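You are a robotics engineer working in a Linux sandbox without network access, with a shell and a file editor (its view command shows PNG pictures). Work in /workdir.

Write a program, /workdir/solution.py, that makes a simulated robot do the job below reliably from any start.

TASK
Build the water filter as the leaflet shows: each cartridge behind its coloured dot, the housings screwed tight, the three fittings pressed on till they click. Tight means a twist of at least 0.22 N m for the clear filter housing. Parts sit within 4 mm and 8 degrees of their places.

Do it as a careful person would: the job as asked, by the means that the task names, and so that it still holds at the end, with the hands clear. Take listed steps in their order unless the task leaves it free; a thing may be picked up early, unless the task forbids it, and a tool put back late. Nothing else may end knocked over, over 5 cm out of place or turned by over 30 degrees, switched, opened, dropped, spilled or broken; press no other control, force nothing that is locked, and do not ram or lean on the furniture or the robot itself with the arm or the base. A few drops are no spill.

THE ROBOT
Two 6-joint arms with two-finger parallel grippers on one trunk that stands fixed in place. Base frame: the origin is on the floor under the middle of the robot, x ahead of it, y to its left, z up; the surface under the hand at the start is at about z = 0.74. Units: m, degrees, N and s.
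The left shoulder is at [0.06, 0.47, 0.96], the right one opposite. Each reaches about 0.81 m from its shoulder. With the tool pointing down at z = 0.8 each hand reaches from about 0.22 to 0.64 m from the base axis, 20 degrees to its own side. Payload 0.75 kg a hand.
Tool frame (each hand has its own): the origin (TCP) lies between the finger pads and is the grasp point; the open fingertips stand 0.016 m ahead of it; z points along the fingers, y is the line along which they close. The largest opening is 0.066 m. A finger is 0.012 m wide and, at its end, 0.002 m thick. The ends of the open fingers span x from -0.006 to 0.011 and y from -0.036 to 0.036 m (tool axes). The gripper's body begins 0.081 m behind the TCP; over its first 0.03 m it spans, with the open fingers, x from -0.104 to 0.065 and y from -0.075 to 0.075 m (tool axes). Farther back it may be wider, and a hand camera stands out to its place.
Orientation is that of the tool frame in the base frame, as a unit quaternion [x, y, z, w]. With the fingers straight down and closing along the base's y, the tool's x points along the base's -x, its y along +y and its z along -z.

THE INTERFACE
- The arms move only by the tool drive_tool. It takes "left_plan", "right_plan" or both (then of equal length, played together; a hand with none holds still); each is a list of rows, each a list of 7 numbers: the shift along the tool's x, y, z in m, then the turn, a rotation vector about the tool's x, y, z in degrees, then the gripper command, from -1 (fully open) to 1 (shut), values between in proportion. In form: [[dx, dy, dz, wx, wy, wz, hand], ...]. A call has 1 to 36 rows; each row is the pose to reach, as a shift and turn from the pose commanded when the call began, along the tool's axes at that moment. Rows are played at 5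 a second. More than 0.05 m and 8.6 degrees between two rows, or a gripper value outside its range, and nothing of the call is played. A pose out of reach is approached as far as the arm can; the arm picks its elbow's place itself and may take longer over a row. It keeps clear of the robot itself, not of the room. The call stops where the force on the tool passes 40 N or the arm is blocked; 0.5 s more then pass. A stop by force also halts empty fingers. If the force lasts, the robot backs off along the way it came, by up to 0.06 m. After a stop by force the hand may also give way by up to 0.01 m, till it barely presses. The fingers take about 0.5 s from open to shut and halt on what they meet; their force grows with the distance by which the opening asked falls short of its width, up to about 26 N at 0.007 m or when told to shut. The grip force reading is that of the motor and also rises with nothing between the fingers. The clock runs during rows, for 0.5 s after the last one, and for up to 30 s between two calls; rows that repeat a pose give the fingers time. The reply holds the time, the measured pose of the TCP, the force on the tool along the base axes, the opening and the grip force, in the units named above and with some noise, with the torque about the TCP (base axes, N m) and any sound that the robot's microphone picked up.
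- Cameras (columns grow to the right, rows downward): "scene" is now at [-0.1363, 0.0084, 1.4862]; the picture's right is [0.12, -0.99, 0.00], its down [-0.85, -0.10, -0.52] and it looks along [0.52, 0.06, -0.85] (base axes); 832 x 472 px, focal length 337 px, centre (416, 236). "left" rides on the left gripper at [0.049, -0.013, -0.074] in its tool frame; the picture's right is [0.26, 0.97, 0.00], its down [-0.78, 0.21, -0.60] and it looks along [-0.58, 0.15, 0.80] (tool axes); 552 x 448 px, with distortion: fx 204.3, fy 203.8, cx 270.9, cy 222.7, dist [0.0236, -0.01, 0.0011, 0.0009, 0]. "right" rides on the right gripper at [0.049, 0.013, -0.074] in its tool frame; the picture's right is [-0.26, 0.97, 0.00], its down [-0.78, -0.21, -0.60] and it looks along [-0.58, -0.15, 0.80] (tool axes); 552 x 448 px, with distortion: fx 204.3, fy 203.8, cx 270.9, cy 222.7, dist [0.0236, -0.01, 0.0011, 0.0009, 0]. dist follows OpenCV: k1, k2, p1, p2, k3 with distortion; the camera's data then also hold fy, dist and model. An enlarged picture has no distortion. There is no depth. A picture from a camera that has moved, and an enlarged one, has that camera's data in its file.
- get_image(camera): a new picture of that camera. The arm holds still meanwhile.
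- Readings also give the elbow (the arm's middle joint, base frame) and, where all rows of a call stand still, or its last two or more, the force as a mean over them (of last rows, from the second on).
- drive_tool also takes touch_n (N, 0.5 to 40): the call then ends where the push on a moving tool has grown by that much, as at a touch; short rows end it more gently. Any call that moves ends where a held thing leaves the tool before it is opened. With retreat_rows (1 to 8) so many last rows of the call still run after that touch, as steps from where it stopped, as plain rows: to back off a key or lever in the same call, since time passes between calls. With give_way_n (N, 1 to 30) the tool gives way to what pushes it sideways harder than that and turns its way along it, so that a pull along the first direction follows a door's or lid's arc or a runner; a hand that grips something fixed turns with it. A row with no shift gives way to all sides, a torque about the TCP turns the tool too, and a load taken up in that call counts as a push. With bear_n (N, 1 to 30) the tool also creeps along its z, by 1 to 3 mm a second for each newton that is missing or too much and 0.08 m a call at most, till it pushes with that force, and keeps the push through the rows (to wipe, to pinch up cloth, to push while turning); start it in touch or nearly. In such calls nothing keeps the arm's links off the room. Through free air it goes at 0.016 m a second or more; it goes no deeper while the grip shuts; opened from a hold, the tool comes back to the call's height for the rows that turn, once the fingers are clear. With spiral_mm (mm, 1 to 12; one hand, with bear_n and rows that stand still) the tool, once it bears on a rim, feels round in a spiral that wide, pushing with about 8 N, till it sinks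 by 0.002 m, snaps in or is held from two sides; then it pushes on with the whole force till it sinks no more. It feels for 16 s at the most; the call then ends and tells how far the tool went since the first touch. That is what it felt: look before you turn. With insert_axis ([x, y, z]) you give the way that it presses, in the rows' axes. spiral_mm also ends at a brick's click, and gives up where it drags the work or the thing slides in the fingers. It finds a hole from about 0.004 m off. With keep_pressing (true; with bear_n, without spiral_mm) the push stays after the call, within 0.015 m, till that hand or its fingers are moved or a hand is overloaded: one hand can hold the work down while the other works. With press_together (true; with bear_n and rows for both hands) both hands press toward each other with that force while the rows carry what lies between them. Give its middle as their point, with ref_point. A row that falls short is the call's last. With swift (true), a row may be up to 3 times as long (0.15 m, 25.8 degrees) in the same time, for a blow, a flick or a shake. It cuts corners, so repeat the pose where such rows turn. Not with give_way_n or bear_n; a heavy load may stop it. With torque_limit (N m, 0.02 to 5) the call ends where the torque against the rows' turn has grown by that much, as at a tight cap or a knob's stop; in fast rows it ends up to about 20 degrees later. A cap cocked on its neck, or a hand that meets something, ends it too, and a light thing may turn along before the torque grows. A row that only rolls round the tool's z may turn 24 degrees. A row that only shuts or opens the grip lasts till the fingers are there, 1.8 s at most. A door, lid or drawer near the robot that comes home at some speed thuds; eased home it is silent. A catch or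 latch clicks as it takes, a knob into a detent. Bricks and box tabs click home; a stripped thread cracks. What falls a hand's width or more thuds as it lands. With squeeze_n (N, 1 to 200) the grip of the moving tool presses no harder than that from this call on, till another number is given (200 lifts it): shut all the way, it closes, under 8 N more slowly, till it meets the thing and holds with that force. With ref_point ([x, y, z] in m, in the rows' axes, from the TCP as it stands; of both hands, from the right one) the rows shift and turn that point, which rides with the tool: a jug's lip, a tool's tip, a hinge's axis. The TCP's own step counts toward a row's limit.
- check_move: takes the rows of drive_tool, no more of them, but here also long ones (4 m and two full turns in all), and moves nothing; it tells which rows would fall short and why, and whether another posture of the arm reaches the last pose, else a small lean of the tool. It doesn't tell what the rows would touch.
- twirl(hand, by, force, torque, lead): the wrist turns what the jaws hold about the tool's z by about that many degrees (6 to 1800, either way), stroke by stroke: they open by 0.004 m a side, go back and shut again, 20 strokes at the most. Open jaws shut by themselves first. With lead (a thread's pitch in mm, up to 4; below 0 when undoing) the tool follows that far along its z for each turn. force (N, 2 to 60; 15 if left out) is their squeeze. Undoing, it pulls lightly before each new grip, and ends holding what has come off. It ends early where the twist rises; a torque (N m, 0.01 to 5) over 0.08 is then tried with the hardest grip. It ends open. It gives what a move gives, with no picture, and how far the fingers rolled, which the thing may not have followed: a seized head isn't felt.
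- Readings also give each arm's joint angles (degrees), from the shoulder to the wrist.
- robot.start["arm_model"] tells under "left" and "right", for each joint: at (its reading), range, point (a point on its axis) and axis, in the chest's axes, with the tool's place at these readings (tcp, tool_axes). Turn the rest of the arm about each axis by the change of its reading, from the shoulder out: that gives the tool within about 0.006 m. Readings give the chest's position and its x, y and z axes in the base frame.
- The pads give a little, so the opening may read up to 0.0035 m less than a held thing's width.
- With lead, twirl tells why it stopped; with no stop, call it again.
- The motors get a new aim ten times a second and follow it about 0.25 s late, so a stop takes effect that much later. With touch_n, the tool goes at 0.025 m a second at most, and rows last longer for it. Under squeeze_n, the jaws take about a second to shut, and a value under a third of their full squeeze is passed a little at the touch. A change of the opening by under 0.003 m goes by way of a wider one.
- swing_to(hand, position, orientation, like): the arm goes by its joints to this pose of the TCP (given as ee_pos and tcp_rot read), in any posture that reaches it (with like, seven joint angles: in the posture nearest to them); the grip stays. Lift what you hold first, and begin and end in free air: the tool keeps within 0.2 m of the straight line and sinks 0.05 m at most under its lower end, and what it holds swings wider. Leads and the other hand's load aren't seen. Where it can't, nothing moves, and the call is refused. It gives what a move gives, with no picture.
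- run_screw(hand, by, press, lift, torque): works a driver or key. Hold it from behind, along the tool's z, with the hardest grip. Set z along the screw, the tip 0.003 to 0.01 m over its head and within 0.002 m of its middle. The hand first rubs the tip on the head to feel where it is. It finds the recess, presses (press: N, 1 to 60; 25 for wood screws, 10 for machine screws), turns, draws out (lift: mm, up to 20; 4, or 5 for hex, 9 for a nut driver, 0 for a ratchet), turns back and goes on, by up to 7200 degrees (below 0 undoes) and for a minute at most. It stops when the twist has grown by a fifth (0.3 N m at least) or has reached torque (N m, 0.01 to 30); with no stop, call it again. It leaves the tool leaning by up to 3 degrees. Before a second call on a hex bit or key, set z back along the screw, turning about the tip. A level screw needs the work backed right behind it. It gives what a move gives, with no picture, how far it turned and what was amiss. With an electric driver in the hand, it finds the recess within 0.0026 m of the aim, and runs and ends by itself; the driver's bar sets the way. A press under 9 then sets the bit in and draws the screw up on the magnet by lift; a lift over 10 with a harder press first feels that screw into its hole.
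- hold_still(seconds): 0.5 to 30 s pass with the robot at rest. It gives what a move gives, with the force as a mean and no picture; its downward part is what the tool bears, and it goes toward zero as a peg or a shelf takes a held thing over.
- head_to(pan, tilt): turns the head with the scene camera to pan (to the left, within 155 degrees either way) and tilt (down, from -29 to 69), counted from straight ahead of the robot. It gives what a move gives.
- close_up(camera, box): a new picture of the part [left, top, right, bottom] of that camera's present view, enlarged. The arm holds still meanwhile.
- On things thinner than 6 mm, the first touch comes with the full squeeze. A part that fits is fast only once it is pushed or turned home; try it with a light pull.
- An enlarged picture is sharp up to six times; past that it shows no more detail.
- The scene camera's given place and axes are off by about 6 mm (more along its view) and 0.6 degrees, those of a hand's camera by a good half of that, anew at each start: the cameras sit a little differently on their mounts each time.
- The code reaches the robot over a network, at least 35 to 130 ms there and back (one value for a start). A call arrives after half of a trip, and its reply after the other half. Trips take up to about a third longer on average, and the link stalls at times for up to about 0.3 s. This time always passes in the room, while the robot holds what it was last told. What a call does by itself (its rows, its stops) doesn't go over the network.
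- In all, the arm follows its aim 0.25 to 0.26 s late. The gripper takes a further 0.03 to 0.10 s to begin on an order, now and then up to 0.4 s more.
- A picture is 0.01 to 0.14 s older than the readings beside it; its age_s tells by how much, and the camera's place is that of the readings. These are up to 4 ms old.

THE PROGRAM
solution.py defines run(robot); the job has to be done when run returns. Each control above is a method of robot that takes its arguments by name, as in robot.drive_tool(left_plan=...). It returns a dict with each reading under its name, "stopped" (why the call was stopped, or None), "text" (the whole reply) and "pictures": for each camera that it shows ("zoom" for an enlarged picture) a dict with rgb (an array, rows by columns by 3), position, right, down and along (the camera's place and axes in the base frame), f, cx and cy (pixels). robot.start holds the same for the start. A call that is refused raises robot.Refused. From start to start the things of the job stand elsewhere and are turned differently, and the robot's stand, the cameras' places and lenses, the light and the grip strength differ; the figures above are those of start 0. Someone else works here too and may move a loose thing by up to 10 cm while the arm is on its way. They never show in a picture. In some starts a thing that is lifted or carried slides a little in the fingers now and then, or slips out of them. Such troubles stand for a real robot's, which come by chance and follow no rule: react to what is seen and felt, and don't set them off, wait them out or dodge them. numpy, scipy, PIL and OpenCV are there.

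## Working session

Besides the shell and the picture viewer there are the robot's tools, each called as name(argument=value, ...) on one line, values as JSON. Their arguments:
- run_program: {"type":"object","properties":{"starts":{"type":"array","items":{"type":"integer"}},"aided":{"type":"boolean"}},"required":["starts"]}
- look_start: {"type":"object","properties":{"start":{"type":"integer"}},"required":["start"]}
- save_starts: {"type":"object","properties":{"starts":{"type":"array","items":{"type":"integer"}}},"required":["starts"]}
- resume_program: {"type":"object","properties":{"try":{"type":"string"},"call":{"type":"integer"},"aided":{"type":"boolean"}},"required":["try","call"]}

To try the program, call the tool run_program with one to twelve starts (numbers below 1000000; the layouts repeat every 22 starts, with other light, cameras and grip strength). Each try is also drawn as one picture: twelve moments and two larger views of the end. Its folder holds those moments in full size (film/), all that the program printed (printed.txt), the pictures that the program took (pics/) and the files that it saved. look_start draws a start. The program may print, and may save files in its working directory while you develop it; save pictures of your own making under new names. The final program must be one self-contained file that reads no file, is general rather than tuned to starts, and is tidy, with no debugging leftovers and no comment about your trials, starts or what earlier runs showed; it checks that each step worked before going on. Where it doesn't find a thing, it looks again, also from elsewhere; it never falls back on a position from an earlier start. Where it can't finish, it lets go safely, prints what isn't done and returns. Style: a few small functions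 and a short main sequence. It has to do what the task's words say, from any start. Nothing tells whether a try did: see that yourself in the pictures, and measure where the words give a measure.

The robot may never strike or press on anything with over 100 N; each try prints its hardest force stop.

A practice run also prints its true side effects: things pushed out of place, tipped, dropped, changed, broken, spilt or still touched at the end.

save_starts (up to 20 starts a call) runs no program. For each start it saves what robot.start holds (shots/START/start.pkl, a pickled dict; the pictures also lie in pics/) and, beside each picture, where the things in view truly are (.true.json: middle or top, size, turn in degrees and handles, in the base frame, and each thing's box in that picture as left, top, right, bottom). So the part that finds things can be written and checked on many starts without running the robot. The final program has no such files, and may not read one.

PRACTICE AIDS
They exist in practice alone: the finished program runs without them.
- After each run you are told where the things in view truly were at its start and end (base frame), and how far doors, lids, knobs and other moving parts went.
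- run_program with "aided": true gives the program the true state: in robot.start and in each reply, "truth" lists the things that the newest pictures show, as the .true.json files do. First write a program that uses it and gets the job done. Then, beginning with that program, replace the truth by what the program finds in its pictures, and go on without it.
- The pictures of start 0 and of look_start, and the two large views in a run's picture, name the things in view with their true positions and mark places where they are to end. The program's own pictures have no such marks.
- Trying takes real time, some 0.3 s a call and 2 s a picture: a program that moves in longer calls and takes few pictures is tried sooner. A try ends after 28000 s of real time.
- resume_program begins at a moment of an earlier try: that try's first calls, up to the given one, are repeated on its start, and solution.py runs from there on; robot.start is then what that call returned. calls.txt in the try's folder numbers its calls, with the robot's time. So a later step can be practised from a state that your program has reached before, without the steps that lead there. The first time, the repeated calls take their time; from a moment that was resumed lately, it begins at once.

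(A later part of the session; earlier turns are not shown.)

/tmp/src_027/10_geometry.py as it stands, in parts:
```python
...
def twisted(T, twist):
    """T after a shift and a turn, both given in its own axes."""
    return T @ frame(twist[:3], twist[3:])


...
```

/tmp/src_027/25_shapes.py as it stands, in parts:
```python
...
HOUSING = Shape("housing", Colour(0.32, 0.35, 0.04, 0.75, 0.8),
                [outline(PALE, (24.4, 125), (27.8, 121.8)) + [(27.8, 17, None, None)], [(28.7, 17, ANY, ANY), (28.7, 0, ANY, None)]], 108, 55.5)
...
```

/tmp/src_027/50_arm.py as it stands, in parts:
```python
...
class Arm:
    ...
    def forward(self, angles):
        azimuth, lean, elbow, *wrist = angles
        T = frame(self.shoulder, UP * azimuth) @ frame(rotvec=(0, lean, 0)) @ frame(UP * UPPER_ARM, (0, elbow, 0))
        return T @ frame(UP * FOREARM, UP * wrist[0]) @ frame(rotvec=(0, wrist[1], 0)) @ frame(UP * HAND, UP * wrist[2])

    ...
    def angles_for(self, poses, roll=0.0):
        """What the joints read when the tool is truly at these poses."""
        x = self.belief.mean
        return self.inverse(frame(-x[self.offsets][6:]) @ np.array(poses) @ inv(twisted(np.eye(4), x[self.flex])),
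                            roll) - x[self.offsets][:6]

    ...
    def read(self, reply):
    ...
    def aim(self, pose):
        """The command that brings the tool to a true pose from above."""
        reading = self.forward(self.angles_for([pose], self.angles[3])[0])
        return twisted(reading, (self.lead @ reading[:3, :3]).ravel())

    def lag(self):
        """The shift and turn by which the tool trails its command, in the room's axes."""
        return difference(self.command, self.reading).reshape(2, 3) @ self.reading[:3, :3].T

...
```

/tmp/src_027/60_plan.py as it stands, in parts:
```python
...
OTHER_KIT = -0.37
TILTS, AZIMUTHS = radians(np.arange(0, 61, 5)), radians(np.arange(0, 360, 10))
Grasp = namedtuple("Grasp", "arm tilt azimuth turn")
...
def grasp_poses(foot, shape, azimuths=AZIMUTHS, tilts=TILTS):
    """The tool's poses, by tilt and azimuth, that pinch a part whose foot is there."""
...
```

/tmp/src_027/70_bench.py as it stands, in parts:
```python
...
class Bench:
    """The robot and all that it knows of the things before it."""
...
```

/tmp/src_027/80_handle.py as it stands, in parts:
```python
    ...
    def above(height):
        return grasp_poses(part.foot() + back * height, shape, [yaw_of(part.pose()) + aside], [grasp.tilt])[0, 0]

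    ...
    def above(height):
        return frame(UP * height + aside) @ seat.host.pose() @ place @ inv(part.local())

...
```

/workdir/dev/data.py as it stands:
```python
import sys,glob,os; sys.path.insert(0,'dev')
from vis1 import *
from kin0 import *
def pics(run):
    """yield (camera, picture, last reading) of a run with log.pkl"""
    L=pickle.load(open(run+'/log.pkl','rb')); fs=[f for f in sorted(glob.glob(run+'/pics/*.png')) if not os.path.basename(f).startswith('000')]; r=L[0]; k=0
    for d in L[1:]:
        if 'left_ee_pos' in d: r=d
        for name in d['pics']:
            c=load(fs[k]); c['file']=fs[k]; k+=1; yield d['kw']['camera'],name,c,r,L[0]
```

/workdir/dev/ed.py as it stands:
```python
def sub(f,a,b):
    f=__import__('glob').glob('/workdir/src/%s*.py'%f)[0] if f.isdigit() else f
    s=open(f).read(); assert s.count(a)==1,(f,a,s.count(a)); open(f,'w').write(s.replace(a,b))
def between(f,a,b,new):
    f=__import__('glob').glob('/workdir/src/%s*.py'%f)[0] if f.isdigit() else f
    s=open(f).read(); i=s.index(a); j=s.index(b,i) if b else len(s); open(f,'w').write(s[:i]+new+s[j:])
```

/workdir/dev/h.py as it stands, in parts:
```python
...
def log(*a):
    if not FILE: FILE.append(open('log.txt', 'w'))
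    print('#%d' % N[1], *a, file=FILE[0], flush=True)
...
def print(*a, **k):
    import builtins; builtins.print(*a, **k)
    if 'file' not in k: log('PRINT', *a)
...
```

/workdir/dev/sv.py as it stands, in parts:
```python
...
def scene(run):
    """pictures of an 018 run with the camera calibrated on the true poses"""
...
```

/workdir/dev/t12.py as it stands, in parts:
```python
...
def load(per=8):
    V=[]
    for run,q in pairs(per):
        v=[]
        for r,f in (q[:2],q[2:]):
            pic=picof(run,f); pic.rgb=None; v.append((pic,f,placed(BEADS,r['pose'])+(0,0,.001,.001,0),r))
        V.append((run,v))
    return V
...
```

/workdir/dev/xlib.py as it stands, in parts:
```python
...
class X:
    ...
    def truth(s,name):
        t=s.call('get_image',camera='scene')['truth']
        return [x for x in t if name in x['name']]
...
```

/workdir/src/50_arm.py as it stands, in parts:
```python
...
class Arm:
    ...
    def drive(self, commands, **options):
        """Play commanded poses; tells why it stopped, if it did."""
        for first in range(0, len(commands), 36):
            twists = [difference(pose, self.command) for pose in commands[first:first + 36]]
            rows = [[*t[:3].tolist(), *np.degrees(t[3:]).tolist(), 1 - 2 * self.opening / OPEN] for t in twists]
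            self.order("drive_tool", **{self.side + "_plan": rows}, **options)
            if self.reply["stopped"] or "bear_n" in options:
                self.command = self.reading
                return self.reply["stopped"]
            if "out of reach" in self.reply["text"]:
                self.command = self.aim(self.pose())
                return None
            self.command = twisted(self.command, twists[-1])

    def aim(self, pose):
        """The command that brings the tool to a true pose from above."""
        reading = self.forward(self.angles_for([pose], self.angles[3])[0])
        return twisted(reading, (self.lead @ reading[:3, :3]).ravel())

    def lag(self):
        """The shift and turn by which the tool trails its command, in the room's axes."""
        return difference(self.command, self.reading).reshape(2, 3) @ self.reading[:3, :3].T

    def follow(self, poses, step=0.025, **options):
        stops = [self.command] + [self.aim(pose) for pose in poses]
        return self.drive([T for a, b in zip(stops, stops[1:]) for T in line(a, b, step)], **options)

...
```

```bash
cd /workdir && ls runs | tail -30 && ls runs/027_start10 | head -20 && grep -E "STEP|STROKES|stroke|PRINT|BAD|truth" runs/027_start10/log.txt | tail -70 | cut -c1-230
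```

```text
024_start12
024_start16
024_start3
024_start4
024_start9
025_start0
025_start11
025_start16
025_start3
025_start9
026_start1
026_start11
026_start12
026_start16
026_start17
026_start3
026_start4
026_start9
027_start10
027_start13
027_start14
027_start15
027_start17
027_start19
027_start2
027_start3
027_start5
027_start6
027_start8
027_start9
calls.txt
film
film.png
fit001_base.jpg
fit002_fingers.jpg
fit003_fingers.jpg
fit004_base.jpg
fit005_base.jpg
fit006_fingers.jpg
fit007_fingers.jpg
fit008_base.jpg
fit009_base.jpg
fit010_ring.jpg
fit011_ring.jpg
fit012_ring.jpg
fit013_ring.jpg
fit014_base.jpg
fit015_ring.jpg
fit016_base.jpg
fit017_ring.jpg
#213 STEP 3 install black cartridge real 882 s
#246   truth [('water', 0.495, -0.091, 0.767, -90.0, 0), ('black', 0.517, -0.091, 0.834, 53.0, 0)]
#246 STEP 4 install white cartridge real 983 s
#277   truth [('water', 0.495, -0.091, 0.767, -90.0, 0), ('white', 0.517, -0.007, 0.834, 127.0, 0)]
#277 STEP 5 install green cartridge real 1090 s
#332   truth [('water', 0.495, -0.091, 0.767, -90.0, 0), ('green', 0.517, -0.174, 0.834, 14.0, 0)]
#332 STEP 6 install end piece real 1285 s
#365   truth [('water', 0.495, -0.091, 0.767, -90.0, 0), ('blue ', 0.517, -0.09, 0.884, -18.0, 0)]
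#365 STEP 7 install end piece real 1397 s
#396   truth [('water', 0.495, -0.091, 0.767, -90.0, 0), ('blue ', 0.517, -0.09, 0.884, -18.0, 0), ('blue ', 0.518, -0.007, 0.884, -70.0, 0)]
#396 STEP 8 install end piece real 1530 s
#427   truth [('water', 0.495, -0.091, 0.767, -90.0, 0), ('blue ', 0.517, -0.09, 0.884, -18.0, 0), ('blue ', 0.518, -0.007, 0.884, -70.0, 0), ('blue ', 0.517, -0.174, 0.884, 108.0, 0)]
#427 STEP 9 install housing real 1654 s
#460   truth [('water', 0.495, -0.091, 0.767, -90.0, 0), ('clear', 0.517, -0.091, 0.842, 153.0, 0)]
#460 STEP 10 screw housing real 1762 s
#460 STROKES right 15.0 [ 90. -10.]
#473   stroke 100 sum 100 False 
#480   stroke 100 sum 200 False 
#486   stroke 100 sum 300 False 
#492   stroke 100 sum 400 False 
#498   stroke 100 sum 500 False 
#504   stroke 100 sum 599 False 
#510   stroke 100 sum 700 False 
#516   stroke 99 sum 799 False 
#522   stroke 100 sum 899 False 
#528   stroke 99 sum 999 False 
#534   stroke 83 sum 1081 True 
#541   stroke 4 sum 1085 True 
#547   stroke 3 sum 1089 True 
#550   truth [('water', 0.495, -0.091, 0.767, -90.0, 0), ('clear', 0.517, -0.091, 0.836, 143.0, 0)]
#550 STEP 11 install housing real 2241 s
#569   fit150 right base BAD q0.00 n0 chi0.0 [ 0. -0.  0.  0.  0. -0.]
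#569   fit151 right base BAD q0.00 n0 chi0.0 [ 0. -0.  0.  0.  0. -0.]
#569 PRINT setback: the filter base is not where it was
#616   truth [('water', 0.495, -0.091, 0.767, -90.0, 0), ('clear', 0.517, -0.091, 0.836, 143.0, 0), ('clear', 0.517, -0.008, 0.842, 97.0, 0)]
#616 STEP 12 screw housing real 2520 s
#616 STROKES left 45.0 [   0. -100.]
#627   stroke 104 sum 104 False 
#629   fit164 left housing BAD q0.18 n128 chi3.4 [-2.8  4.7 -3.2  0.   0.1  0.3]
#633   stroke 105 sum 209 False 
#635   fit165 left housing BAD q0.16 n126 chi3.5 [-2.2  6.9 -2.3  0.1  0.2  0.4]
#640   stroke 105 sum 314 False 
#642   fit166 left housing BAD q0.10 n96 chi4.8 [-0.9 11.3 -2.2  0.1  0.   0.4]
#654 PRINT DEV SKIP the hand does not get where it should
#658   truth [('water', 0.492, -0.08, 0.767, -87.0, 0), ('clear', 0.514, -0.079, 0.836, 146.0, 0), ('clear', 0.509, 0.004, 0.841, -127.0, 0)]
#658 STEP 13 install housing real 2763 s
#688   truth [('water', 0.492, -0.08, 0.767, -87.0, 0), ('clear', 0.514, -0.079, 0.836, 146.0, 0), ('clear', 0.509, 0.004, 0.841, -127.0, 0), ('clear', 0.518, -0.162, 0.842, 119.0, 0)]
#688 STEP 14 screw housing real 2881 s
#688 STROKES right 0.0 [140.  40.]
#699   stroke 99 sum 99 False 
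#705   stroke 99 sum 199 False 
#712   stroke 99 sum 298 False 
#718   stroke 99 sum 397 False 
#724   stroke 100 sum 497 False 
#730   stroke 100 sum 597 False 
#736   stroke 100 sum 696 False 
#742   stroke 100 sum 796 False 
#748   stroke 99 sum 896 False 
#754   stroke 99 sum 995 False 
#760   stroke 97 sum 1092 True 
#770   stroke 3 sum 1096 True 
#776   stroke 4 sum 1099 True 
#779   truth [('water', 0.479, -0.085, 0.767, -94.0, 0), ('clear', 0.501, -0.087, 0.836, 139.0, 0), ('clear', 0.507, -0.004, 0.841, -134.0, 0), ('clear', 0.495, -0.17, 0.836, 103.0, 0)]
#779 STEP 15 install elbow real 3396 s
#830   truth [('water', 0.479, -0.085, 0.767, -94.0, 0), ('grey ', 0.445, 0.024, 0.783, -95.0, 0)]
#830 STEP 16 install knob real 3526 s
#859   truth [('water', 0.479, -0.085, 0.767, -94.0, 0), ('red f', 0.434, -0.122, 0.778, -13.0, 0)]
#859 STEP 17 install spout real 3603 s
#887   truth [('water', 0.479, -0.085, 0.767, -94.0, 0), ('swan ', 0.428, -0.205, 0.838, -95.0, 0)]
#887 PRINT The water filter is built.
```

View /workdir/start0/pics/000_scene.png

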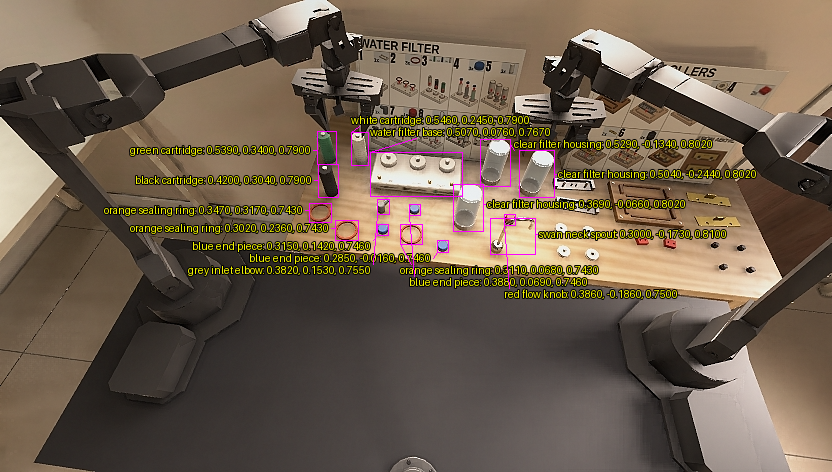

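```bash
cd /workdir && awk -F'[# ]' '$2>=616 && $2<=660' runs/027_start10/log.txt | cut -c1-220; echo; sed -n 618,660p runs/027_start10/calls.txt | cut -c1-200
```

```text
#616   truth [('water', 0.495, -0.091, 0.767, -90.0, 0), ('clear', 0.517, -0.091, 0.836, 143.0, 0), ('clear', 0.517, -0.008, 0.842, 97.0, 0)]
#616 STEP 12 screw housing real 2520 s
#616 STROKES left 45.0 [   0. -100.]
#623   fit163 left housing OK q0.32 n116 chi0.8 [ 0.2  0.2 -1.  -0.1  0.3 -0. ]
#627   stroke 104 sum 104 False 
#629   fit164 left housing BAD q0.18 n128 chi3.4 [-2.8  4.7 -3.2  0.   0.1  0.3]
#633   stroke 105 sum 209 False 
#635   fit165 left housing BAD q0.16 n126 chi3.5 [-2.2  6.9 -2.3  0.1  0.2  0.4]
#640   stroke 105 sum 314 False 
#642   fit166 left housing BAD q0.10 n96 chi4.8 [-0.9 11.3 -2.2  0.1  0.   0.4]
#654 PRINT DEV SKIP the hand does not get where it should
#658   truth [('water', 0.492, -0.08, 0.767, -87.0, 0), ('clear', 0.514, -0.079, 0.836, 146.0, 0), ('clear', 0.509, 0.004, 0.841, -127.0, 0)]
#658 STEP 13 install housing real 2763 s
#659 PLAN housing direct right [ 5. 40. 10.] [ 319.5 -248.   740. ] pick cost 0.4 of 1.8

618 1048.8 s swing_to
619 1049.8 s drive_tool
620 1050.6 s drive_tool
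621 1053.0 s swing_to
622 1053.9 s drive_tool
623 1054.0 s close_up
624 1056.4 s drive_tool
625 1057.9 s drive_tool
626 1062.7 s drive_tool
627 1063.7 s drive_tool
628 1068.7 s drive_tool
629 1068.7 s close_up
630 1070.9 s drive_tool
631 1072.4 s drive_tool
632 1077.2 s drive_tool
633 1078.2 s drive_tool
634 1083.2 s drive_tool
635 1083.3 s close_up
636 1084.9 s drive_tool
637 1086.2 s drive_tool
638 1087.7 s drive_tool
639 1092.5 s drive_tool
640 1093.3 s drive_tool
641 1098.1 s drive_tool
642 1098.2 s close_up
643 1100.4 s drive_tool
644 1101.7 s drive_tool
645 1103.5 s drive_tool
646 1105.0 s drive_tool
647 1107.2 s drive_tool
648 1109.0 s drive_tool
649 1110.7 s drive_tool
650 1112.5 s drive_tool
651 1113.9 s drive_tool
652 1115.7 s drive_tool
653 1117.4 s drive_tool
654 1119.2 s drive_tool
655 1120.6 s drive_tool
656 1122.9 s swing_to
657 1123.9 s drive_tool
658 1124.0 s get_image
659 1124.1 s close_up
660 1126.2 s drive_tool
```

```bash
cd /workdir && for s in 2 3 5 6 8 9 10 13 14 15 17 19; do echo "== $s"; grep -E "STROKES|stroke |truth.*clear" runs/027_start$s/log.txt | awk '/STROKES/{printf "\n%s\n", $0; next} /stroke/{printf "%s%s ", $3, ($6=="True"?"*":""); next} {if (p) print ""; print substr($0,1,70)}' | cut -c1-200 | grep -v '^$'; done
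```

```text
== 2
#388   truth [('water', 0.529, 0.024, 0.767, -91.0, 0), ('clear', 0.55
#388 STROKES left 40.0 [  0. -80.]
80 80 80 80 79 79 80 80 80 79 79 80 79 45* 2* 2* #495   truth [('water', 0.528, 0.027, 0.767, -90.0, 0), ('clear', 0.55
#527   truth [('water', 0.528, 0.028, 0.767, -89.0, 0), ('clear', 0.55
#527 STROKES left 30.0 [ 10. -90.]
100 100 100 99 99 99 99 100 100 100 88* 8* 2* #617   truth [('water', 0.527, 0.03, 0.767, -87.0, 0), ('clear', 0.549
#650   truth [('water', 0.527, 0.03, 0.767, -87.0, 0), ('clear', 0.549
#650 STROKES right 40.0 [90.  0.]
89 90 89 89 89 89 89 89 89 89 90 89 8* 1* #744   truth [('water', 0.527, 0.03, 0.767, -87.0, 0), ('clear', 0.549
== 3
#487   truth [('water', 0.579, -0.136, 0.767, -91.0, 0), ('clear', 0.6
#487 STROKES right 35.0 [ 80. -10.]
90 90 90 91 91 90 90 90 90 90 90 82* 3* 2* #584   truth [('water', 0.579, -0.136, 0.767, -91.0, 0), ('clear', 0.6
== 5
#727   truth [('water', 0.545, 0.01, 0.767, -90.0, 0), ('clear', 0.567
#727 STROKES left 45.0 [  0. -80.]
80 80 80 80 80 80 80 80 80 80 80 80 80 54* 2* 9* #841   truth [('water', 0.544, 0.012, 0.767, -90.0, 0), ('clear', 0.56
#898   truth [('water', 0.544, 0.012, 0.767, -90.0, 0), ('clear', 0.56
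#898 STROKES left 35.0 [ 10. -90.]
100 100 100 100 100 101 101 100 100 100 86* 3* 2* #988   truth [('water', 0.544, 0.013, 0.767, -89.0, 0), ('clear', 0.56
#1022   truth [('water', 0.544, 0.013, 0.767, -89.0, 0), ('clear', 0.5
#1022 STROKES right 40.0 [90.  0.]
91 91 90 90 90 90 90 90 90 90 91 90 2* 6* #1122   truth [('water', 0.543, 0.013, 0.767, -89.0, 0), ('clear', 0.5
== 6
#446   truth [('water', 0.49, -0.017, 0.767, -88.0, 0), ('clear', 0.51
#446 STROKES right 35.0 [90.  0.]
89 89 90 89 90 90 89 89 89 89 89 90 15* 2* 1* #546   truth [('water', 0.489, -0.017, 0.767, -87.0, 0), ('clear', 0.5
#611   truth [('water', 0.489, -0.017, 0.767, -87.0, 0), ('clear', 0.5
#611 STROKES left 25.0 [   0. -100.]
99 100 100 99 99 99 100 99 99 99 86* 2* 1* #698   truth [('water', 0.49, -0.017, 0.767, -87.0, 0), ('clear', 0.50
#729   truth [('water', 0.489, -0.017, 0.767, -87.0, 0), ('clear', 0.5
#729 STROKES right 25.0 [100.   0.]
99 100 99 100 100 100 100 100 99 100 99 2* 6* #823   truth [('water', 0.489, -0.017, 0.767, -87.0, 0), ('clear', 0.5
== 8
#549   truth [('water', 0.504, -0.131, 0.767, -88.0, 0), ('clear', 0.5
#549 STROKES right 15.0 [ 90. -10.]
100 100 100 100 100 101 100 100 100 100 93* 3* 3* #637   truth [('water', 0.505, -0.131, 0.767, -88.0, 0), ('clear', 0.5
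#719   truth [('water', 0.505, -0.131, 0.767, -88.0, 0), ('clear', 0.5
#719 STROKES right 30.0 [90.  0.]
90 91 90 91 91 90 90 90 91 90 90 86* 2* 1* #818   truth [('water', 0.502, -0.13, 0.767, -87.0, 0), ('clear', 0.52
== 9
#439   truth [('water', 0.55, -0.043, 0.767, -89.0, 0), ('clear', 0.57
#439 STROKES right 40.0 [80.  0.]
80 80 80 80 80 80 80 80 80 80 80 79 80 51* 2* 1* #545   truth [('water', 0.55, -0.043, 0.767, -90.0, 0), ('clear', 0.57
#622   truth [('water', 0.55, -0.043, 0.767, -90.0, 0), ('clear', 0.57
#622 STROKES left 45.0 [  0. -80.]
80 80 80 81 80 80 80 79 79 81 79 80 80 29* 7* 8* #728   truth [('water', 0.551, -0.041, 0.767, -89.0, 0), ('clear', 0.5
#766   truth [('water', 0.551, -0.042, 0.767, -89.0, 0), ('clear', 0.5
#766 STROKES right 30.0 [ 80. -20.]
100 100 100 100 100 100 100 100 100 100 91* 3* 7* #854   truth [('water', 0.551, -0.042, 0.767, -90.0, 0), ('clear', 0.5
== 10
#460   truth [('water', 0.495, -0.091, 0.767, -90.0, 0), ('clear', 0.5
#460 STROKES right 15.0 [ 90. -10.]
100 100 100 100 100 100 100 99 100 99 83* 4* 3* #550   truth [('water', 0.495, -0.091, 0.767, -90.0, 0), ('clear', 0.5
#616   truth [('water', 0.495, -0.091, 0.767, -90.0, 0), ('clear', 0.5
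#616 STROKES left 45.0 [   0. -100.]
104 105 105 #658   truth [('water', 0.492, -0.08, 0.767, -87.0, 0), ('clear', 0.51
#688   truth [('water', 0.492, -0.08, 0.767, -87.0, 0), ('clear', 0.51
#688 STROKES right 0.0 [140.  40.]
99 99 99 99 100 100 100 100 99 99 97* 3* 4* #779   truth [('water', 0.479, -0.085, 0.767, -94.0, 0), ('clear', 0.5
== 13
== 14
#405   truth [('water', 0.497, 0.05, 0.767, -91.0, 0), ('clear', 0.519
#405 STROKES left 30.0 [ 10. -90.]
100 100 100 100 100 99 100 100 100 100 86* 2* 2* #498   truth [('water', 0.497, 0.05, 0.767, -91.0, 0), ('clear', 0.519
#531   truth [('water', 0.497, 0.051, 0.767, -91.0, 0), ('clear', 0.51
#531 STROKES left 15.0 [   0. -100.]
100 99 99 99 100 100 101 99 100 100 87* 2* 1* #619   truth [('water', 0.498, 0.052, 0.767, -90.0, 0), ('clear', 0.52
#654   truth [('water', 0.498, 0.051, 0.767, -90.0, 0), ('clear', 0.52
#654 STROKES right 40.0 [100.   0.]
100 100 100 99 100 99 100 100 100 100 91* 1* 1* #743   truth [('water', 0.496, 0.047, 0.767, -93.0, 0), ('clear', 0.51
== 15
#481   truth [('water', 0.495, -0.041, 0.767, -90.0, 0), ('clear', 0.5
#481 STROKES right 35.0 [ 90. -10.]
101 101 101 102 101 101 102 101 102 102 94* 4* 2* #570   truth [('water', 0.495, -0.04, 0.767, -90.0, 0), ('clear', 0.51
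#634   truth [('water', 0.495, -0.04, 0.767, -90.0, 0), ('clear', 0.51
#634 STROKES left 35.0 [   0. -100.]
100 99 100 100 100 100 101 101 100 100 81* 2* 2* #723   truth [('water', 0.495, -0.038, 0.767, -89.0, 0), ('clear', 0.5
#757   truth [('water', 0.495, -0.038, 0.767, -89.0, 0), ('clear', 0.5
#757 STROKES right 15.0 [100.   0.]
100 101 100 100 100 100 100 100 100 101 77* 4* 2* #847   truth [('water', 0.495, -0.038, 0.767, -89.0, 0), ('clear', 0.5
== 17
#486   truth [('water', 0.597, -0.089, 0.767, -90.0, 0), ('clear', 0.6
#486 STROKES right 45.0 [70.  0.]
70 70 69 70 70 70 70 70 70 70 70 70 70 70 70 43* 3* 2* #603   truth [('water', 0.596, -0.089, 0.767, -89.0, 0), ('clear', 0.6
#665   truth [('water', 0.596, -0.085, 0.767, -88.0, 0), ('clear', 0.6
#665 STROKES left 60.0 [350. 290.]
56 55 55 57 57 57 56 57 56 56 56 56 57 56 56 57 56 56 55 55 55 55 55 55 55 55 55 55 55 55 55 55 55 55 55 55 55 55 55 55 55 55 55 55 55 55 55 55 55 55 55 55 55 55 55 55 55 55 55 55 #1055   truth [('wat
#1162   truth [('water', 0.622, -0.078, 0.767, -101.0, 0), ('clear', 0
#1162 STROKES right 35.0 [ 70. -10.]
79 80 80 80 80 80 80 79 79 80 80 80 80 50* 5* 6* #1268   truth [('water', 0.622, -0.078, 0.767, -101.0, 0), ('clear', 0
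== 19
#467   truth [('water', 0.495, -0.04, 0.767, -90.0, 0), ('clear', 0.51
#467 STROKES right 30.0 [90.  0.]
90 90 90 89 89 89 90 90 90 90 89 90 8* 2* #561   truth [('water', 0.495, -0.041, 0.767, -90.0, 0), ('clear', 0.5
#601   truth [('water', 0.495, -0.04, 0.767, -89.0, 0), ('clear', 0.51
#601 STROKES left 35.0 [   0. -100.]
101 100 101 100 100 100 100 101 101 100 78* 9* 3* #690   truth [('water', 0.494, -0.038, 0.767, -88.0, 0), ('clear', 0.5
#724   truth [('water', 0.494, -0.038, 0.767, -88.0, 0), ('clear', 0.5
#724 STROKES right 15.0 [100.   0.]
99 99 100 100 100 100 99 100 99 99 88* 3* 4* #812   truth [('water', 0.494, -0.038, 0.767, -88.0, 0), ('clear', 0.5
```

```bash
cd /workdir && awk -F'[# ]' '$2>=688 && $2<=779' runs/027_start10/log.txt | cut -c1-200; python3 - <<'E'
import pickle,numpy as np
np.set_printoptions(precision=1,suppress=True,linewidth=160)
F,M=pickle.load(open('/workdir/runs/027_start10/log.pkl','rb'))
for m in M:
    if 620<m['call']<660 or 690<m['call']<780: print(m['call'],m['n'],m['miss']*1000,np.degrees(m['angles']))
E
```

```text
#688   truth [('water', 0.492, -0.08, 0.767, -87.0, 0), ('clear', 0.514, -0.079, 0.836, 146.0, 0), ('clear', 0.509, 0.004, 0.841, -127.0, 0), ('clear', 0.518, -0.162, 0.842, 119.0, 0)]
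#688 STEP 14 screw housing real 2881 s
#688 STROKES right 0.0 [140.  40.]
#695   fit176 right housing OK q0.27 n255 chi1.9 [ 0.7  2.2 -0.7 -0.7 -0.2  0. ]
#699   stroke 99 sum 99 False 
#701   fit177 right housing OK q0.37 n237 chi0.7 [ 0.   1.4 -0.3  0.1 -0.1  0. ]
#705   stroke 99 sum 199 False 
#707   fit178 right housing OK q0.37 n239 chi0.7 [-1.2  0.7 -0.1  0.1  0.  -0.1]
#712   stroke 99 sum 298 False 
#714   fit179 right housing OK q0.37 n241 chi1.3 [-2.7  0.1 -0.2  0.1  0.  -0.3]
#718   stroke 99 sum 397 False 
#720   fit180 right housing OK q0.31 n239 chi2.6 [-5.4 -0.7 -0.3 -0.1  0.  -0.5]
#724   stroke 100 sum 497 False 
#726   fit181 right housing OK q0.36 n246 chi2.1 [-4.1 -0.6 -0.3  0.1  0.  -0.4]
#730   stroke 100 sum 597 False 
#732   fit182 right housing OK q0.33 n244 chi2.1 [-4.1 -0.6 -0.4 -0.1 -0.1 -0.4]
#736   stroke 100 sum 696 False 
#738   fit183 right housing OK q0.33 n241 chi2.3 [-4.8  0.1  0.   0.1  0.  -0.5]
#742   stroke 100 sum 796 False 
#744   fit184 right housing OK q0.33 n246 chi1.9 [-3.3 -1.  -0.  -0.4 -0.1 -0.3]
#748   stroke 99 sum 896 False 
#750   fit185 right housing OK q0.33 n235 chi2.4 [-5.1 -0.7 -0.1 -0.   0.1 -0.5]
#754   stroke 99 sum 995 False 
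#756   fit186 right housing OK q0.34 n240 chi1.9 [-3.5 -0.7 -0.2 -0.1 -0.1 -0.4]
#759     drive_tool ['stopped in row 20 (right hand): the torque grew by the amount asked C=M']
#760   stroke 97 sum 1092 True 
#762   fit187 right housing OK q0.32 n245 chi2.2 [-4.4 -1.  -0.9 -0.   0.1 -0.4]
#769     drive_tool ['stopped in row 3 (right hand): the torque grew by the amount asked C=M']
#770   stroke 3 sum 1096 True 
#772   fit188 right housing OK q0.33 n237 chi1.2 [-0.  -0.9 -0.1 -0.3 -0.1 -0. ]
#775     drive_tool ['stopped in row 3 (right hand): the torque grew by the amount asked C=M']
#776   stroke 4 sum 1099 True 
#778   fit189 right housing OK q0.33 n230 chi0.7 [-0.6 -0.  -0.1 -0.1  0.1 -0. ]
#779   truth [('water', 0.479, -0.085, 0.767, -94.0, 0), ('clear', 0.501, -0.087, 0.836, 139.0, 0), ('clear', 0.507, -0.004, 0.841, -134.0, 0), ('clear', 0.495, -0.17, 0.836, 103.0, 0)]
#779 STEP 15 install elbow real 3396 s
622 1 [ 2.  -1.9  6.1] [-59.2  61.5  33.   45.9  61.5 -67.4]
624 1 [ 0.6 -0.2  0.7] [-59.1  63.5  37.8  47.9  57.1 -72. ]
630 1 [-0.2  1.7 -1.4] [-59.   63.2  38.5  47.5  57.  -72.1]
637 2 [ 1.3  0.9 -2.7] [-59.   63.7  38.1  47.9  56.8 -71.6]
657 1 [-2.4 -1.   0.5] [ -1.8 -18.7 106.7   3.5  90.2   2.2]
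691 1 [-1.7  1.1  0. ] [  1.6 -18.8 107.   -1.9  90.    0.3]
694 1 [ 0.7  0.  -6.4] [  35.1   53.6   38.2   -2.    86.4 -105.9]
696 1 [ 0.3 -0.4  2.3] [  35.5   53.8   43.9   -2.    79.7 -106.1]
702 1 [-0.7  1.3 -1.7] [  35.8   54.3   43.9   -2.2   79.6 -105.5]
709 2 [-0.  -0.2  0.2] [  35.5   54.    44.1   -1.8   79.8 -105.8]
715 1 [-0.3 -0.2 -4.8] [  35.6   53.6   45.9   -1.9   78.4 -105.6]
721 1 [-1.1  0.1 -0.9] [  35.8   52.7   47.    -1.8   78.5 -105.5]
727 1 [-0.7  0.2  0.8] [  35.9   51.7   48.5   -2.    77.4 -105.4]
733 1 [ 1.  -0.1 -0.4] [  35.8   51.6   49.2   -2.    76.9 -105.3]
739 1 [-0.6 -0.5 -0.3] [  36.    50.8   50.6   -1.9   76.5 -105.3]
745 1 [0.3 0.  1.4] [  36.    50.3   51.2   -1.8   76.  -105.1]
751 1 [-0.8  0.6  2.8] [  36.4   49.7   52.2   -2.2   75.9 -104.8]
757 1 [-0.4 -1.3 -2.9] [  36.1   49.2   54.3   -2.    74.1 -104.7]
767 5 [0.1 1.  6.5] [  36.3   48.1   54.5   -1.8   74.4 -105.1]
773 1 [0.3 0.4 5.7] [  36.2   48.4   54.1   -1.9   74.9 -106.7]
```

```bash
cd /workdir && cat dev/pf.py dev/sv.py dev/lib.py; python3 - <<'E'
import pickle,numpy as np,glob,collections
D=collections.defaultdict(list)
for f in glob.glob('/workdir/runs/027_start*/log.pkl'):
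    F,M=pickle.load(open(f,'rb'))
    for x in F: D[x['name'],x['camera']=='scene'].append(x['q'])
for k,v in sorted(D.items()): print(k,len(v),np.percentile(v,[1,5,10,25,50,75,95]).round(2))
E
```

```text
exec(open('dev/sv.py').read())
INDEX={}
def picfile(run,f):
    if run not in INDEX:
        P=[(int(os.path.basename(j).split('_')[0]),j[:-5]+'.png',json.load(open(j))) for j in glob.glob(run+'/pics/*_zoom.json')]; D={}
        for n,p,d in P: D.setdefault(round(d['f']),[]).append((n,p,d))
        same=lambda f:[(n,p) for k in (-1,0,1) for n,p,d in D.get(round(f['f'])+k,[]) if abs(d['f']-f['f'])<.06 and abs(d['cx']-f['c'][0])<.06 and abs(d['cy']-f['c'][1])<.06 and norm(np.array(d['position'])-f['cam'][:3,3])<.06]
        U=np.array([(g['call'],same(g)[0][0]-g['call']) for g in fitlist(run) if len(same(g))==1]); INDEX[run]=same,U
    same,U=INDEX[run]; want=f['call']+U[np.abs(U[:,0]-f['call']-.4).argmin(),1]
    c=[(abs(n-want),p) for n,p in same(f)]
    return min(c)[1] if c else None
def picof(run,f):
    p=picfile(run,f)
    if p is None: return None
    pic=Picture(loadpic(p),f['cam']); pic.usable=np.unpackbits(f['usable'])[:pic.usable.size].reshape(pic.usable.shape); return pic
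def fitlist(run): return pickle.load(open(run+'/log.pkl','rb'))[0]
def fits(pattern,name,keep=lambda f:True,most=999):
    L=[(run,f) for run in sorted(glob.glob(pattern)) for f in fitlist(run) if name in f['name'] and keep(f)]
    L=[(picof(run,f),f) for run,f in L[::len(L)//most+1]]; return [v for v in L if v[0]]
def crop(pic,sh,T,size=330):
    im=draw(pic,visible_edges(pic,sh,[]),T,None,2); px=(pic.project(apply(T,sh.hull))*2).clip(0,np.array(im.shape[1::-1])); c=(px.min(0)+px.max(0))/2; w=np.ptp(px,axis=0).max()*1.1
    return cv2.resize(cv2.getRectSubPix(im,(int(w),int(w)),tuple(c.tolist())),(size,size),interpolation=cv2.INTER_AREA)
def sheet(ims,cols=5,name='/tmp/a.jpg'):
    ims=ims+[0*ims[0]]*(-len(ims)%cols); Image.fromarray(np.vstack([np.hstack(ims[k:k+cols]) for k in range(0,len(ims),cols)])).save(name,quality=90)
exec(open('dev/lib.py').read())
def loadpic(f):
    d=json.load(open(f[:-4]+'.json')); d['rgb']=np.array(Image.open(f).convert('RGB')); return d
def truth_parts(T):
    out=[]
    for t in T:
        for sh in [RING,CAP,HOUSING,*CARTRIDGES,ELBOW,KNOB,SPOUT,BASE]:
            if sh.name in t['name'] and t['centre'][0]>0:
                yaw=radians(t['yaw']+{ELBOW:180,BASE:90}.get(sh,0)); off={'elbow':.0077,'spout':.0225}.get(sh.name,0)
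                out.append((sh,frame((t['centre'][0]-off*np.cos(yaw),t['centre'][1]-off*np.sin(yaw),TABLE),UP*yaw)))
    return out
def scene(run):
    """pictures of an 018 run with the camera calibrated on the true poses"""
    P=[loadpic(f) for f in sorted(glob.glob(run+'/pics/01*_zoom.png'))]; parts=truth_parts(pickle.load(open(run+'/truth.pkl','rb')))
    cache=run+'/cam.npy'
    if not os.path.exists(cache):
        class R: start={'pictures':{'scene':P[0]}}
        B=Belief(); cam=Camera(R,B,'scene',deviations(np.array([5,5,9]),0.6))
        for k,shapes in ((0,[BASE]),(1,[RING,CAP,KNOB,CARTRIDGES[2]])):
            for sh,T in parts:
                if sh in shapes:
                    th=Thing(B,sh); th.put(T,deviations(np.array([.4,.4,.01]),np.array([.01,.01,.4]))); pic=Picture(P[k],cam.pose())
                    spread,gain=B.spread(lambda x: pic.pose@inv(cam.pose(x))@th.pose(x),deviations(.25,.12))
                    f=fit(pic,lambda eye,pose: sh.edges(eye,0.003),th.pose(),spread)
                    if f.quality>.25: B.learn(gain,f)
        np.save(cache,cam.pose())
    return P,np.load(cache),parts
RUNS=sorted(glob.glob('runs/018_start*'))
import glob,sys,pickle,json,os,time
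sys.path.insert(0,'/workdir/dev')
exec(''.join(open(f).read() for f in sorted(glob.glob('/workdir/src/*.py'))))
from PIL import Image
import data as D
from kin0 import Kin,J as JJ
np.set_printoptions(precision=2,suppress=True,linewidth=170)
def draw(pic,model,pose,name,sc=1.5):
    px,n,c,_=linearise(pic,model,pose,np.eye(6)[:,:1]); im=pic.rgb.copy(); im[pic.usable==0]*=0.7; im[pic.usable==0,2]+=40
    im=cv2.resize(im.clip(0,255).astype(np.uint8),None,fx=sc,fy=sc,interpolation=cv2.INTER_CUBIC)
    if len(px):
      o,s=pic.nearest_edges(px,n,c,2)
      for p,oo,ss in zip(px,o,s): cv2.circle(im,tuple(((p+.5)*sc).astype(int)),1,(0,220,0) if abs(oo)<1 and ss>.3 else (255,0,255),-1)
    if name: Image.fromarray(im).save(name)
    return im
def undist(c):
    if 'dist' not in c: return c
    K=np.array([[c['f'],0,c['cx']],[0,c['fy'],c['cy']],[0,0,1]]); K2=K.copy(); K2[1,1]=c['f']
    return dict(c,rgb=cv2.undistort(c['rgb'],K,np.array(c['dist'],float),None,K2))
('base', False) 773 [0.   0.24 0.32 0.39 0.47 0.53 0.62]
('base', True) 44 [0.31 0.33 0.35 0.37 0.43 0.52 0.59]
('black cartridge', False) 98 [0.34 0.39 0.43 0.47 0.55 0.63 0.73]
('elbow', False) 82 [0.23 0.32 0.34 0.38 0.42 0.47 0.54]
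('end piece', False) 234 [0.36 0.46 0.5  0.57 0.62 0.67 0.73]
('end piece', True) 2 [0.1 0.1 0.1 0.1 0.1 0.1 0.1]
('fingers', False) 48 [0.35 0.42 0.49 0.61 0.71 0.75 0.78]
('green cartridge', False) 140 [0.28 0.3  0.33 0.39 0.45 0.48 0.53]
('green cartridge', True) 3 [0.04 0.04 0.04 0.05 0.05 0.05 0.05]
('housing', False) 745 [0.03 0.05 0.25 0.34 0.42 0.49 0.6 ]
('housing', True) 5 [0.13 0.13 0.14 0.15 0.15 0.15 0.15]
('knob', False) 48 [0.4  0.46 0.48 0.51 0.54 0.6  0.66]
('ring', False) 354 [0.41 0.47 0.51 0.57 0.62 0.66 0.72]
('ring', True) 2 [0.01 0.01 0.01 0.01 0.01 0.01 0.01]
('spout', False) 70 [0.16 0.17 0.27 0.31 0.34 0.36 0.41]
('white cartridge', False) 107 [0.15 0.31 0.33 0.36 0.4  0.45 0.5 ]
```

```bash
cd /workdir && cat dev/mock.py | head -120; cat dev/t15.py; python3 - <<'E'
import json,glob
for s in (3,25,17,39,5,27,49):
    for f in glob.glob(f'/workdir/shots/{s}/pics/*scene.true.json'):
        T=json.load(open(f)); T=T if isinstance(T,list) else T.get('things',T)
        print(s,[ (t['centre'],t['yaw']) for t in T if 'base' in t['name']])
E
ls shots
```

```text
# smoke test of solution.py on a kinematic stand-in: python3 dev/mock.py START
import pickle,json,sys,os,copy
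G={}; exec(compile(open('/workdir/solution.py').read(),'solution.py','exec'),G); globals().update({k:v for k,v in G.items() if not k.startswith('__')})
st=int(sys.argv[1]); os.makedirs('/tmp/mock%d'%st,exist_ok=True); os.chdir('/tmp/mock%d'%st)
class Mock:
    class Refused(Exception): pass
    def __init__(s):
        s.start=pickle.load(open(f'/workdir/shots/{st}/start.pkl','rb')); s.things=json.load(open(f'/workdir/shots/{st}/pics/000_scene.true.json'))['things']
        s.r={k:v for k,v in s.start.items()}; s.r['text']=''; s.T={h:frame(s.r[h+'_ee_pos'],Rotation.from_quat(s.r[h+'_tcp_rot']).as_rotvec()) for h in('left','right')}; s.held=0.03
    def out(s):
        for h,T in s.T.items(): s.r[h+'_ee_pos']=T[:3,3].tolist(); s.r[h+'_tcp_rot']=Rotation.from_matrix(T[:3,:3]).as_quat().tolist()
        return dict(s.r)
    def drive_tool(s,**k):
        json.dumps(k)
        for h in s.T:
            rows=k.get(h+'_plan')
            if rows:
                assert len(rows)<=36; P=[np.eye(4)]+[frame(r[:3],np.radians(r[3:6])) for r in rows]
                for a,b in zip(P,P[1:]): d=difference(b,a); assert norm(d[:3])<.05 and norm(d[3:])<.15,d
                s.T[h]=s.T[h]@P[-1]; s.r[h+'_gripper_width']=max((1-rows[-1][6])*.033,s.held)
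        return s.out()
    def swing_to(s,hand,position,orientation,like): s.T[hand]=frame(position,Rotation.from_quat(orientation).as_rotvec()); s.r[hand+'_joint angles']=like; return s.out()
    def close_up(s,camera,box): return {'text':'','pictures':{'zoom':s.start['pictures'][camera]}}
    def __getattr__(s,n): return lambda **k:(json.dumps(k),s.out())[1]
m=Mock()
def fakefit(picture,model,pose,spread):
    linearise(picture,model,pose,spread); f=Fit(pose,np.zeros(6),np.eye(6)*.1,.5,.5); G.get('LAST',{})['f']=f,spread; return f
G['fit']=fakefit; G['draw']=lambda *a:None

_pick=pick
def pick(b,part,g): m.held=part.shape.grip_width-.001; return _pick(b,part,g)
G['pick']=pick
def truth_parts(T):
    for t in T:
        for sh in EASIEST_FIRST+[BASE]:
            if sh.name in t['name']:
                yaw=radians(t['yaw']+{ELBOW:180,BASE:90}.get(sh,0)); off={'elbow':.0077,'spout':.0225}.get(sh.name,0)
                yield sh,frame((t['centre'][0]-off*np.cos(yaw),t['centre'][1]-off*np.sin(yaw),TABLE),UP*yaw)
import glob
f=glob.glob(f'/workdir/runs/018_start{st+22}/truth.pkl'); TP=list(truth_parts(pickle.load(open(f[0],'rb')) if f else m.things))
def fb(b):
    for sh,T in TP:
        t=b.base if sh is BASE else [p for p in b.parts if p.shape is sh and p.anchor is None][0]; t.put(T,deviations(1,1))
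    b.origin=b.base.pose(); b.dots=np.eye(3)*9
G['find_base']=fb; G['survey']=lambda *a:None; G['read_base']=lambda *a:True
_bear=Arm.bear
def bear(a,force,*r,**k):
    _bear(a,force,*r,**k); h=G['LAST']['b'].held(a); dz=(G['LAST'].get('z') or TABLE)-h[0].pose()[2,3] if h else -.004
    m.T[a.side]=raised(m.T[a.side],dz); a.read(m.out()); a.command=a.reading; return True
Arm.bear=bear
_insert=insert
def insert(b,p,seat,place): G['LAST']['z']=seat_pose(seat)[2,3]; r=_insert(b,p,seat,place); G['LAST']['z']=None; return r
G['insert']=insert
G['stroke']=lambda arm,axis,angle:(20,True) if G['LAST'].update(k=G['LAST'].get('k',0)+1) or G['LAST']['k']%3==1 else (0.1,True)
if len(sys.argv)>2: Bench.look=lambda *a:True; G['save_state']=lambda b:None
run(m)
# least cost at each seat over base positions
exec(open('dev/lib.py').read())
class R: start=pickle.load(open('shots/0/start.pkl','rb'))
print(sorted((round(t['centre'][0],2),round(t['centre'][1],2)) for s in range(20) for t in json.load(open(f'shots/{s}/pics/000_scene.true.json'))['things'] if 'base' in t['name']))
for x in (.44,.5,.55,.59,.615):
  for y in (-.15,-.09,-.03,.03,.09):
    b=Bench(R); b.base.put(frame((x,y,TABLE)),np.zeros(6)); b.origin=b.base.pose(); out=[]
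    def do(shape,at,yaw,clear):
        p=b.missing(shape)[0]; goal=b.base.pose()@frame(at,UP*(yaw or 0))
        c=b.station_costs(p,goal[:3,3],clear+.02)+np.roll(own_costs(shape),steps_of(yaw or 0),1); a,t,z=np.unravel_index(c.argmin(),c.shape)
        out.append('%s%s%.0f'%('lr'[a],'%d,%d='%(t*5,z*10) if shape.tubes else '',min(c.min(),99))); p.put(frame(at,UP*(yaw or 0)),np.zeros(6),b.base); return p
    for k in (1,0,2): do(RING,(*BOSSES[k],.028),None,.027)
    for k in (1,0,2): do(CARTRIDGES[k],(*BOSSES[k],.0435),None,.012)
    for k in (1,0,2): do(CAP,(*BOSSES[k],.138),None,.006)
    for k in (1,0,2):
        h=do(HOUSING,(*BOSSES[k],.0395),None,.111)
        try: a,t,z=plan_strokes(b,h); out.append('s%d'%((len(z)-1)*10))
        except Setback: out.append('sXX')
    for sh,yaw in ((ELBOW,np.pi/2),(KNOB,None),(SPOUT,-np.pi/2)): do(sh,(*STUBS[sh.name],.028),yaw,.012)
    print(x,y,*out)
3 [([0.579, -0.135, 0.767], -92.0)]
17 [([0.597, -0.089, 0.767], -90.0)]
5 [([0.545, 0.01, 0.767], -90.0)]
0
1
10
11
12
13
14
15
16
17
18
19
2
3
4
5
6
7
8
9
```

```bash
cd /workdir && python3 - <<'E'
import pickle,glob,json
for s in (3,17,5,2):
    T=pickle.load(open(f'runs/018_start{s+22}/truth.pkl','rb')); U=json.load(open(f'shots/{s}/pics/000_scene.true.json'))['things']
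    print(s,[(t['name'][:8],t['centre'],t['yaw']) for t in T if 'base' in t['name'] or 'spout' in t['name']],[(t['name'][:8],t['centre'],t['yaw']) for t in U if 'base' in t['name'] or 'spout' in t['name']])
print(U[0])
E
cat > /tmp/e.py <<'E'
exec(open('dev/ed.py').read())
sub('50','''                self.command = self.aim(self.pose())
''','''                self.command = self.aim(self.angles)
''')
between('50','    def aim(self, pose):','    def lag(self)','''    def aim(self, angles):
        """The command that brings the joints to these readings from above."""
        reading = self.forward(angles)
        return twisted(reading, (self.lead @ reading[:3, :3]).ravel())

''')
sub('50','''        stops = [self.command] + [self.aim(pose) for pose in poses]
''','''        stops, angles = [self.command], self.angles
        for pose in poses:
            angles = self.angles_for([pose], angles[3])[0]
            stops.append(self.aim(angles))
''')
E
python3 /tmp/e.py; grep -n "aim(" src/*.py; cat > /tmp/f.py <<'E'
exec(open('dev/lib.py').read())
class R: start=pickle.load(open('shots/10/start.pkl','rb'))
b=Bench(R); a=b.arms[0]
for foot,az,t in (((.517,-.008,.78),radians(np.arange(0,-101,-20)),45),((.62,-.004,.78),radians(np.arange(-10,-71,-12)),60)):
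    roll=.8
    for T in grasp_poses(np.array(foot),HOUSING,az,[radians(t)])[0]:
        q=a.angles_for([T],roll)[0]; roll=q[3]; print(np.degrees(q).round())
    print()
E
python3 /tmp/f.py
```

```text
3 [('water fi', [0.579, -0.135, 0.767], -92.0), ('swan nec', [0.43, -0.354, 0.81], 8.0)] [('water fi', [0.579, -0.135, 0.767], -92.0), ('swan nec', [0.43, -0.354, 0.81], 8.0)]
17 [('water fi', [0.597, -0.089, 0.767], -90.0), ('swan nec', [0.421, -0.299, 0.81], 37.0)] [('water fi', [0.597, -0.089, 0.767], -90.0), ('swan nec', [0.421, -0.299, 0.81], 37.0)]
5 [('water fi', [0.545, 0.01, 0.767], -90.0), ('swan nec', [0.438, -0.285, 0.81], -23.0)] [('water fi', [0.545, 0.01, 0.767], -90.0), ('swan nec', [0.438, -0.285, 0.81], -23.0)]
2 [('water fi', [0.529, 0.025, 0.767], -90.0), ('swan nec', [0.35, -0.004, 0.81], 119.0)] [('water fi', [0.529, 0.025, 0.767], -90.0), ('swan nec', [0.35, -0.004, 0.81], 119.0)]
{'name': 'water filter base', 'centre': [0.529, 0.025, 0.767], 'size': [0.25, 0.12, 0.055], 'yaw': -90.0, 'tilt': 0, 'foot_top_z': [0.74, 0.795], 'box': [348, 222, 437, 260]}
src/50_arm.py:95:                self.command = self.aim(self.angles)
src/50_arm.py:99:    def aim(self, angles):
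src/50_arm.py:112:            stops.append(self.aim(angles))
[-57.  64.  37.  43.  60. -73.]
[-53.  55.  54.  39.  38. -58.]
[-48.  51.  61.  14.  24. -19.]
[-42.  52.  60. -27.  28.  37.]
[-38.  57.  49. -42.  45.  65.]
[-35.  70.  25. -43.  69.  75.]

[-49.  72.  30.  57.  41. -72.]
[-46.  65.  42.  56.  25. -66.]
[-42.  63.  47.  36.  12. -39.]
[-38.  63.  47. -34.  12.  37.]
[-35.  65.  42. -56.  25.  65.]
[-31.  71.  31. -57.  40.  72.]
```

```bash
cd /workdir && sed -i 's/^for x in .*/for x,y in ((.579,-.135),(.597,-.089),(.59,-.15),(.615,-.15),(.615,-.09),(.615,0),(.6,.09),(.44,-.15),(.44,0),(.44,.09)):/; s/^  for y in .*/  if 1:/; /^print(sorted/d' dev/t15.py && python3 dev/t15.py && sed -i 's/np.arange(0, 61, 5)/np.arange(0, 76, 5)/' src/60_plan.py && python3 dev/t15.py
```

```text
0.579 -0.135 r4 r5 r3 r2 r5 r1 r4 r5 r4 r3 s100 l6 s40 r2 s100 l50,280=8 r4 r40,330=4
0.597 -0.089 r5 l7 r3 r3 l5 r2 r5 r7 r4 r4 s70 l5 s50 r3 s80 l60,270=8 r4 r40,330=4
0.59 -0.15 r4 r5 r3 r2 r5 r2 r4 r5 r4 r3 s100 r8 sXX r2 s100 l55,280=10 r4 r40,330=4
0.615 -0.15 r4 r7 r3 r3 r6 r2 r5 r6 r4 r4 s80 r9 sXX r3 s80 l0,0=99 r4 r40,330=4
0.615 -0.09 r5 l99 r4 r3 l5 r2 r5 r7 r4 r5 s70 l6 s40 r3 s70 l50,280=9 r4 r40,330=4
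0.615 0 l99 l5 r5 r5 l3 r3 r7 l5 r5 l9 s50 l4 s70 r4 s70 l55,270=7 r5 r45,340=5
0.6 0.09 l5 l4 r8 l3 l2 r5 l5 l4 l7 l4 s70 l3 s80 r5 s60 l55,270=7 l4 l40,320=4
0.44 -0.15 r2 r2 r2 r0 r1 r0 r2 r3 r2 r1 s100 r2 s100 r1 s100 l35,280=8 r4 r40,320=4
0.44 0 l3 l2 r2 l2 l1 r1 l4 l3 r3 r2 s100 l2 s100 r2 s100 l60,270=8 r4 r40,330=4
0.44 0.09 l2 l2 l3 l1 l0 l2 l3 l2 l4 l1 s100 l1 s100 l3 s100 l60,270=8 l4 l40,320=4
0.579 -0.135 r4 r5 r3 r2 r5 r1 r4 r5 r4 r3 s100 l6 s40 r2 s100 l50,280=8 r4 r40,330=4
0.597 -0.089 r5 l7 r3 r3 l5 r2 r5 r7 r4 r4 s70 l5 s50 r3 s80 l60,270=8 r4 r40,330=4
0.59 -0.15 r4 r5 r3 r2 r5 r2 r4 r5 r4 r3 s100 r7 s30 r2 s100 l55,280=10 r4 r40,330=4
0.615 -0.15 r4 r7 r3 r3 r6 r2 r5 r6 r4 r4 s80 r8 sXX r3 s80 r70,60=10 r4 r40,330=4
0.615 -0.09 r5 l99 r4 r3 l5 r2 r5 r7 r4 r5 s70 l6 s40 r3 s70 l50,280=9 r4 r40,330=4
0.615 0 l99 l5 r5 r5 l3 r3 r7 l5 r5 l9 s50 l4 s70 r4 s70 l55,270=7 r5 r45,340=5
0.6 0.09 l5 l4 r8 l3 l2 r5 l5 l4 l7 l4 s70 l3 s80 r5 s60 l55,270=7 l4 l40,320=4
0.44 -0.15 r2 r2 r2 r0 r1 r0 r2 r3 r2 r1 s100 r2 s100 r1 s100 l70,270=7 r4 r40,320=4
0.44 0 l3 l2 r2 l2 l1 r1 l4 l3 r3 r2 s100 l2 s100 r2 s100 l70,270=7 r4 r40,330=4
0.44 0.09 l2 l2 l3 l1 l0 l2 l3 l2 l4 l1 s100 l1 s100 l3 s100 l70,270=8 l4 l40,320=4
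```

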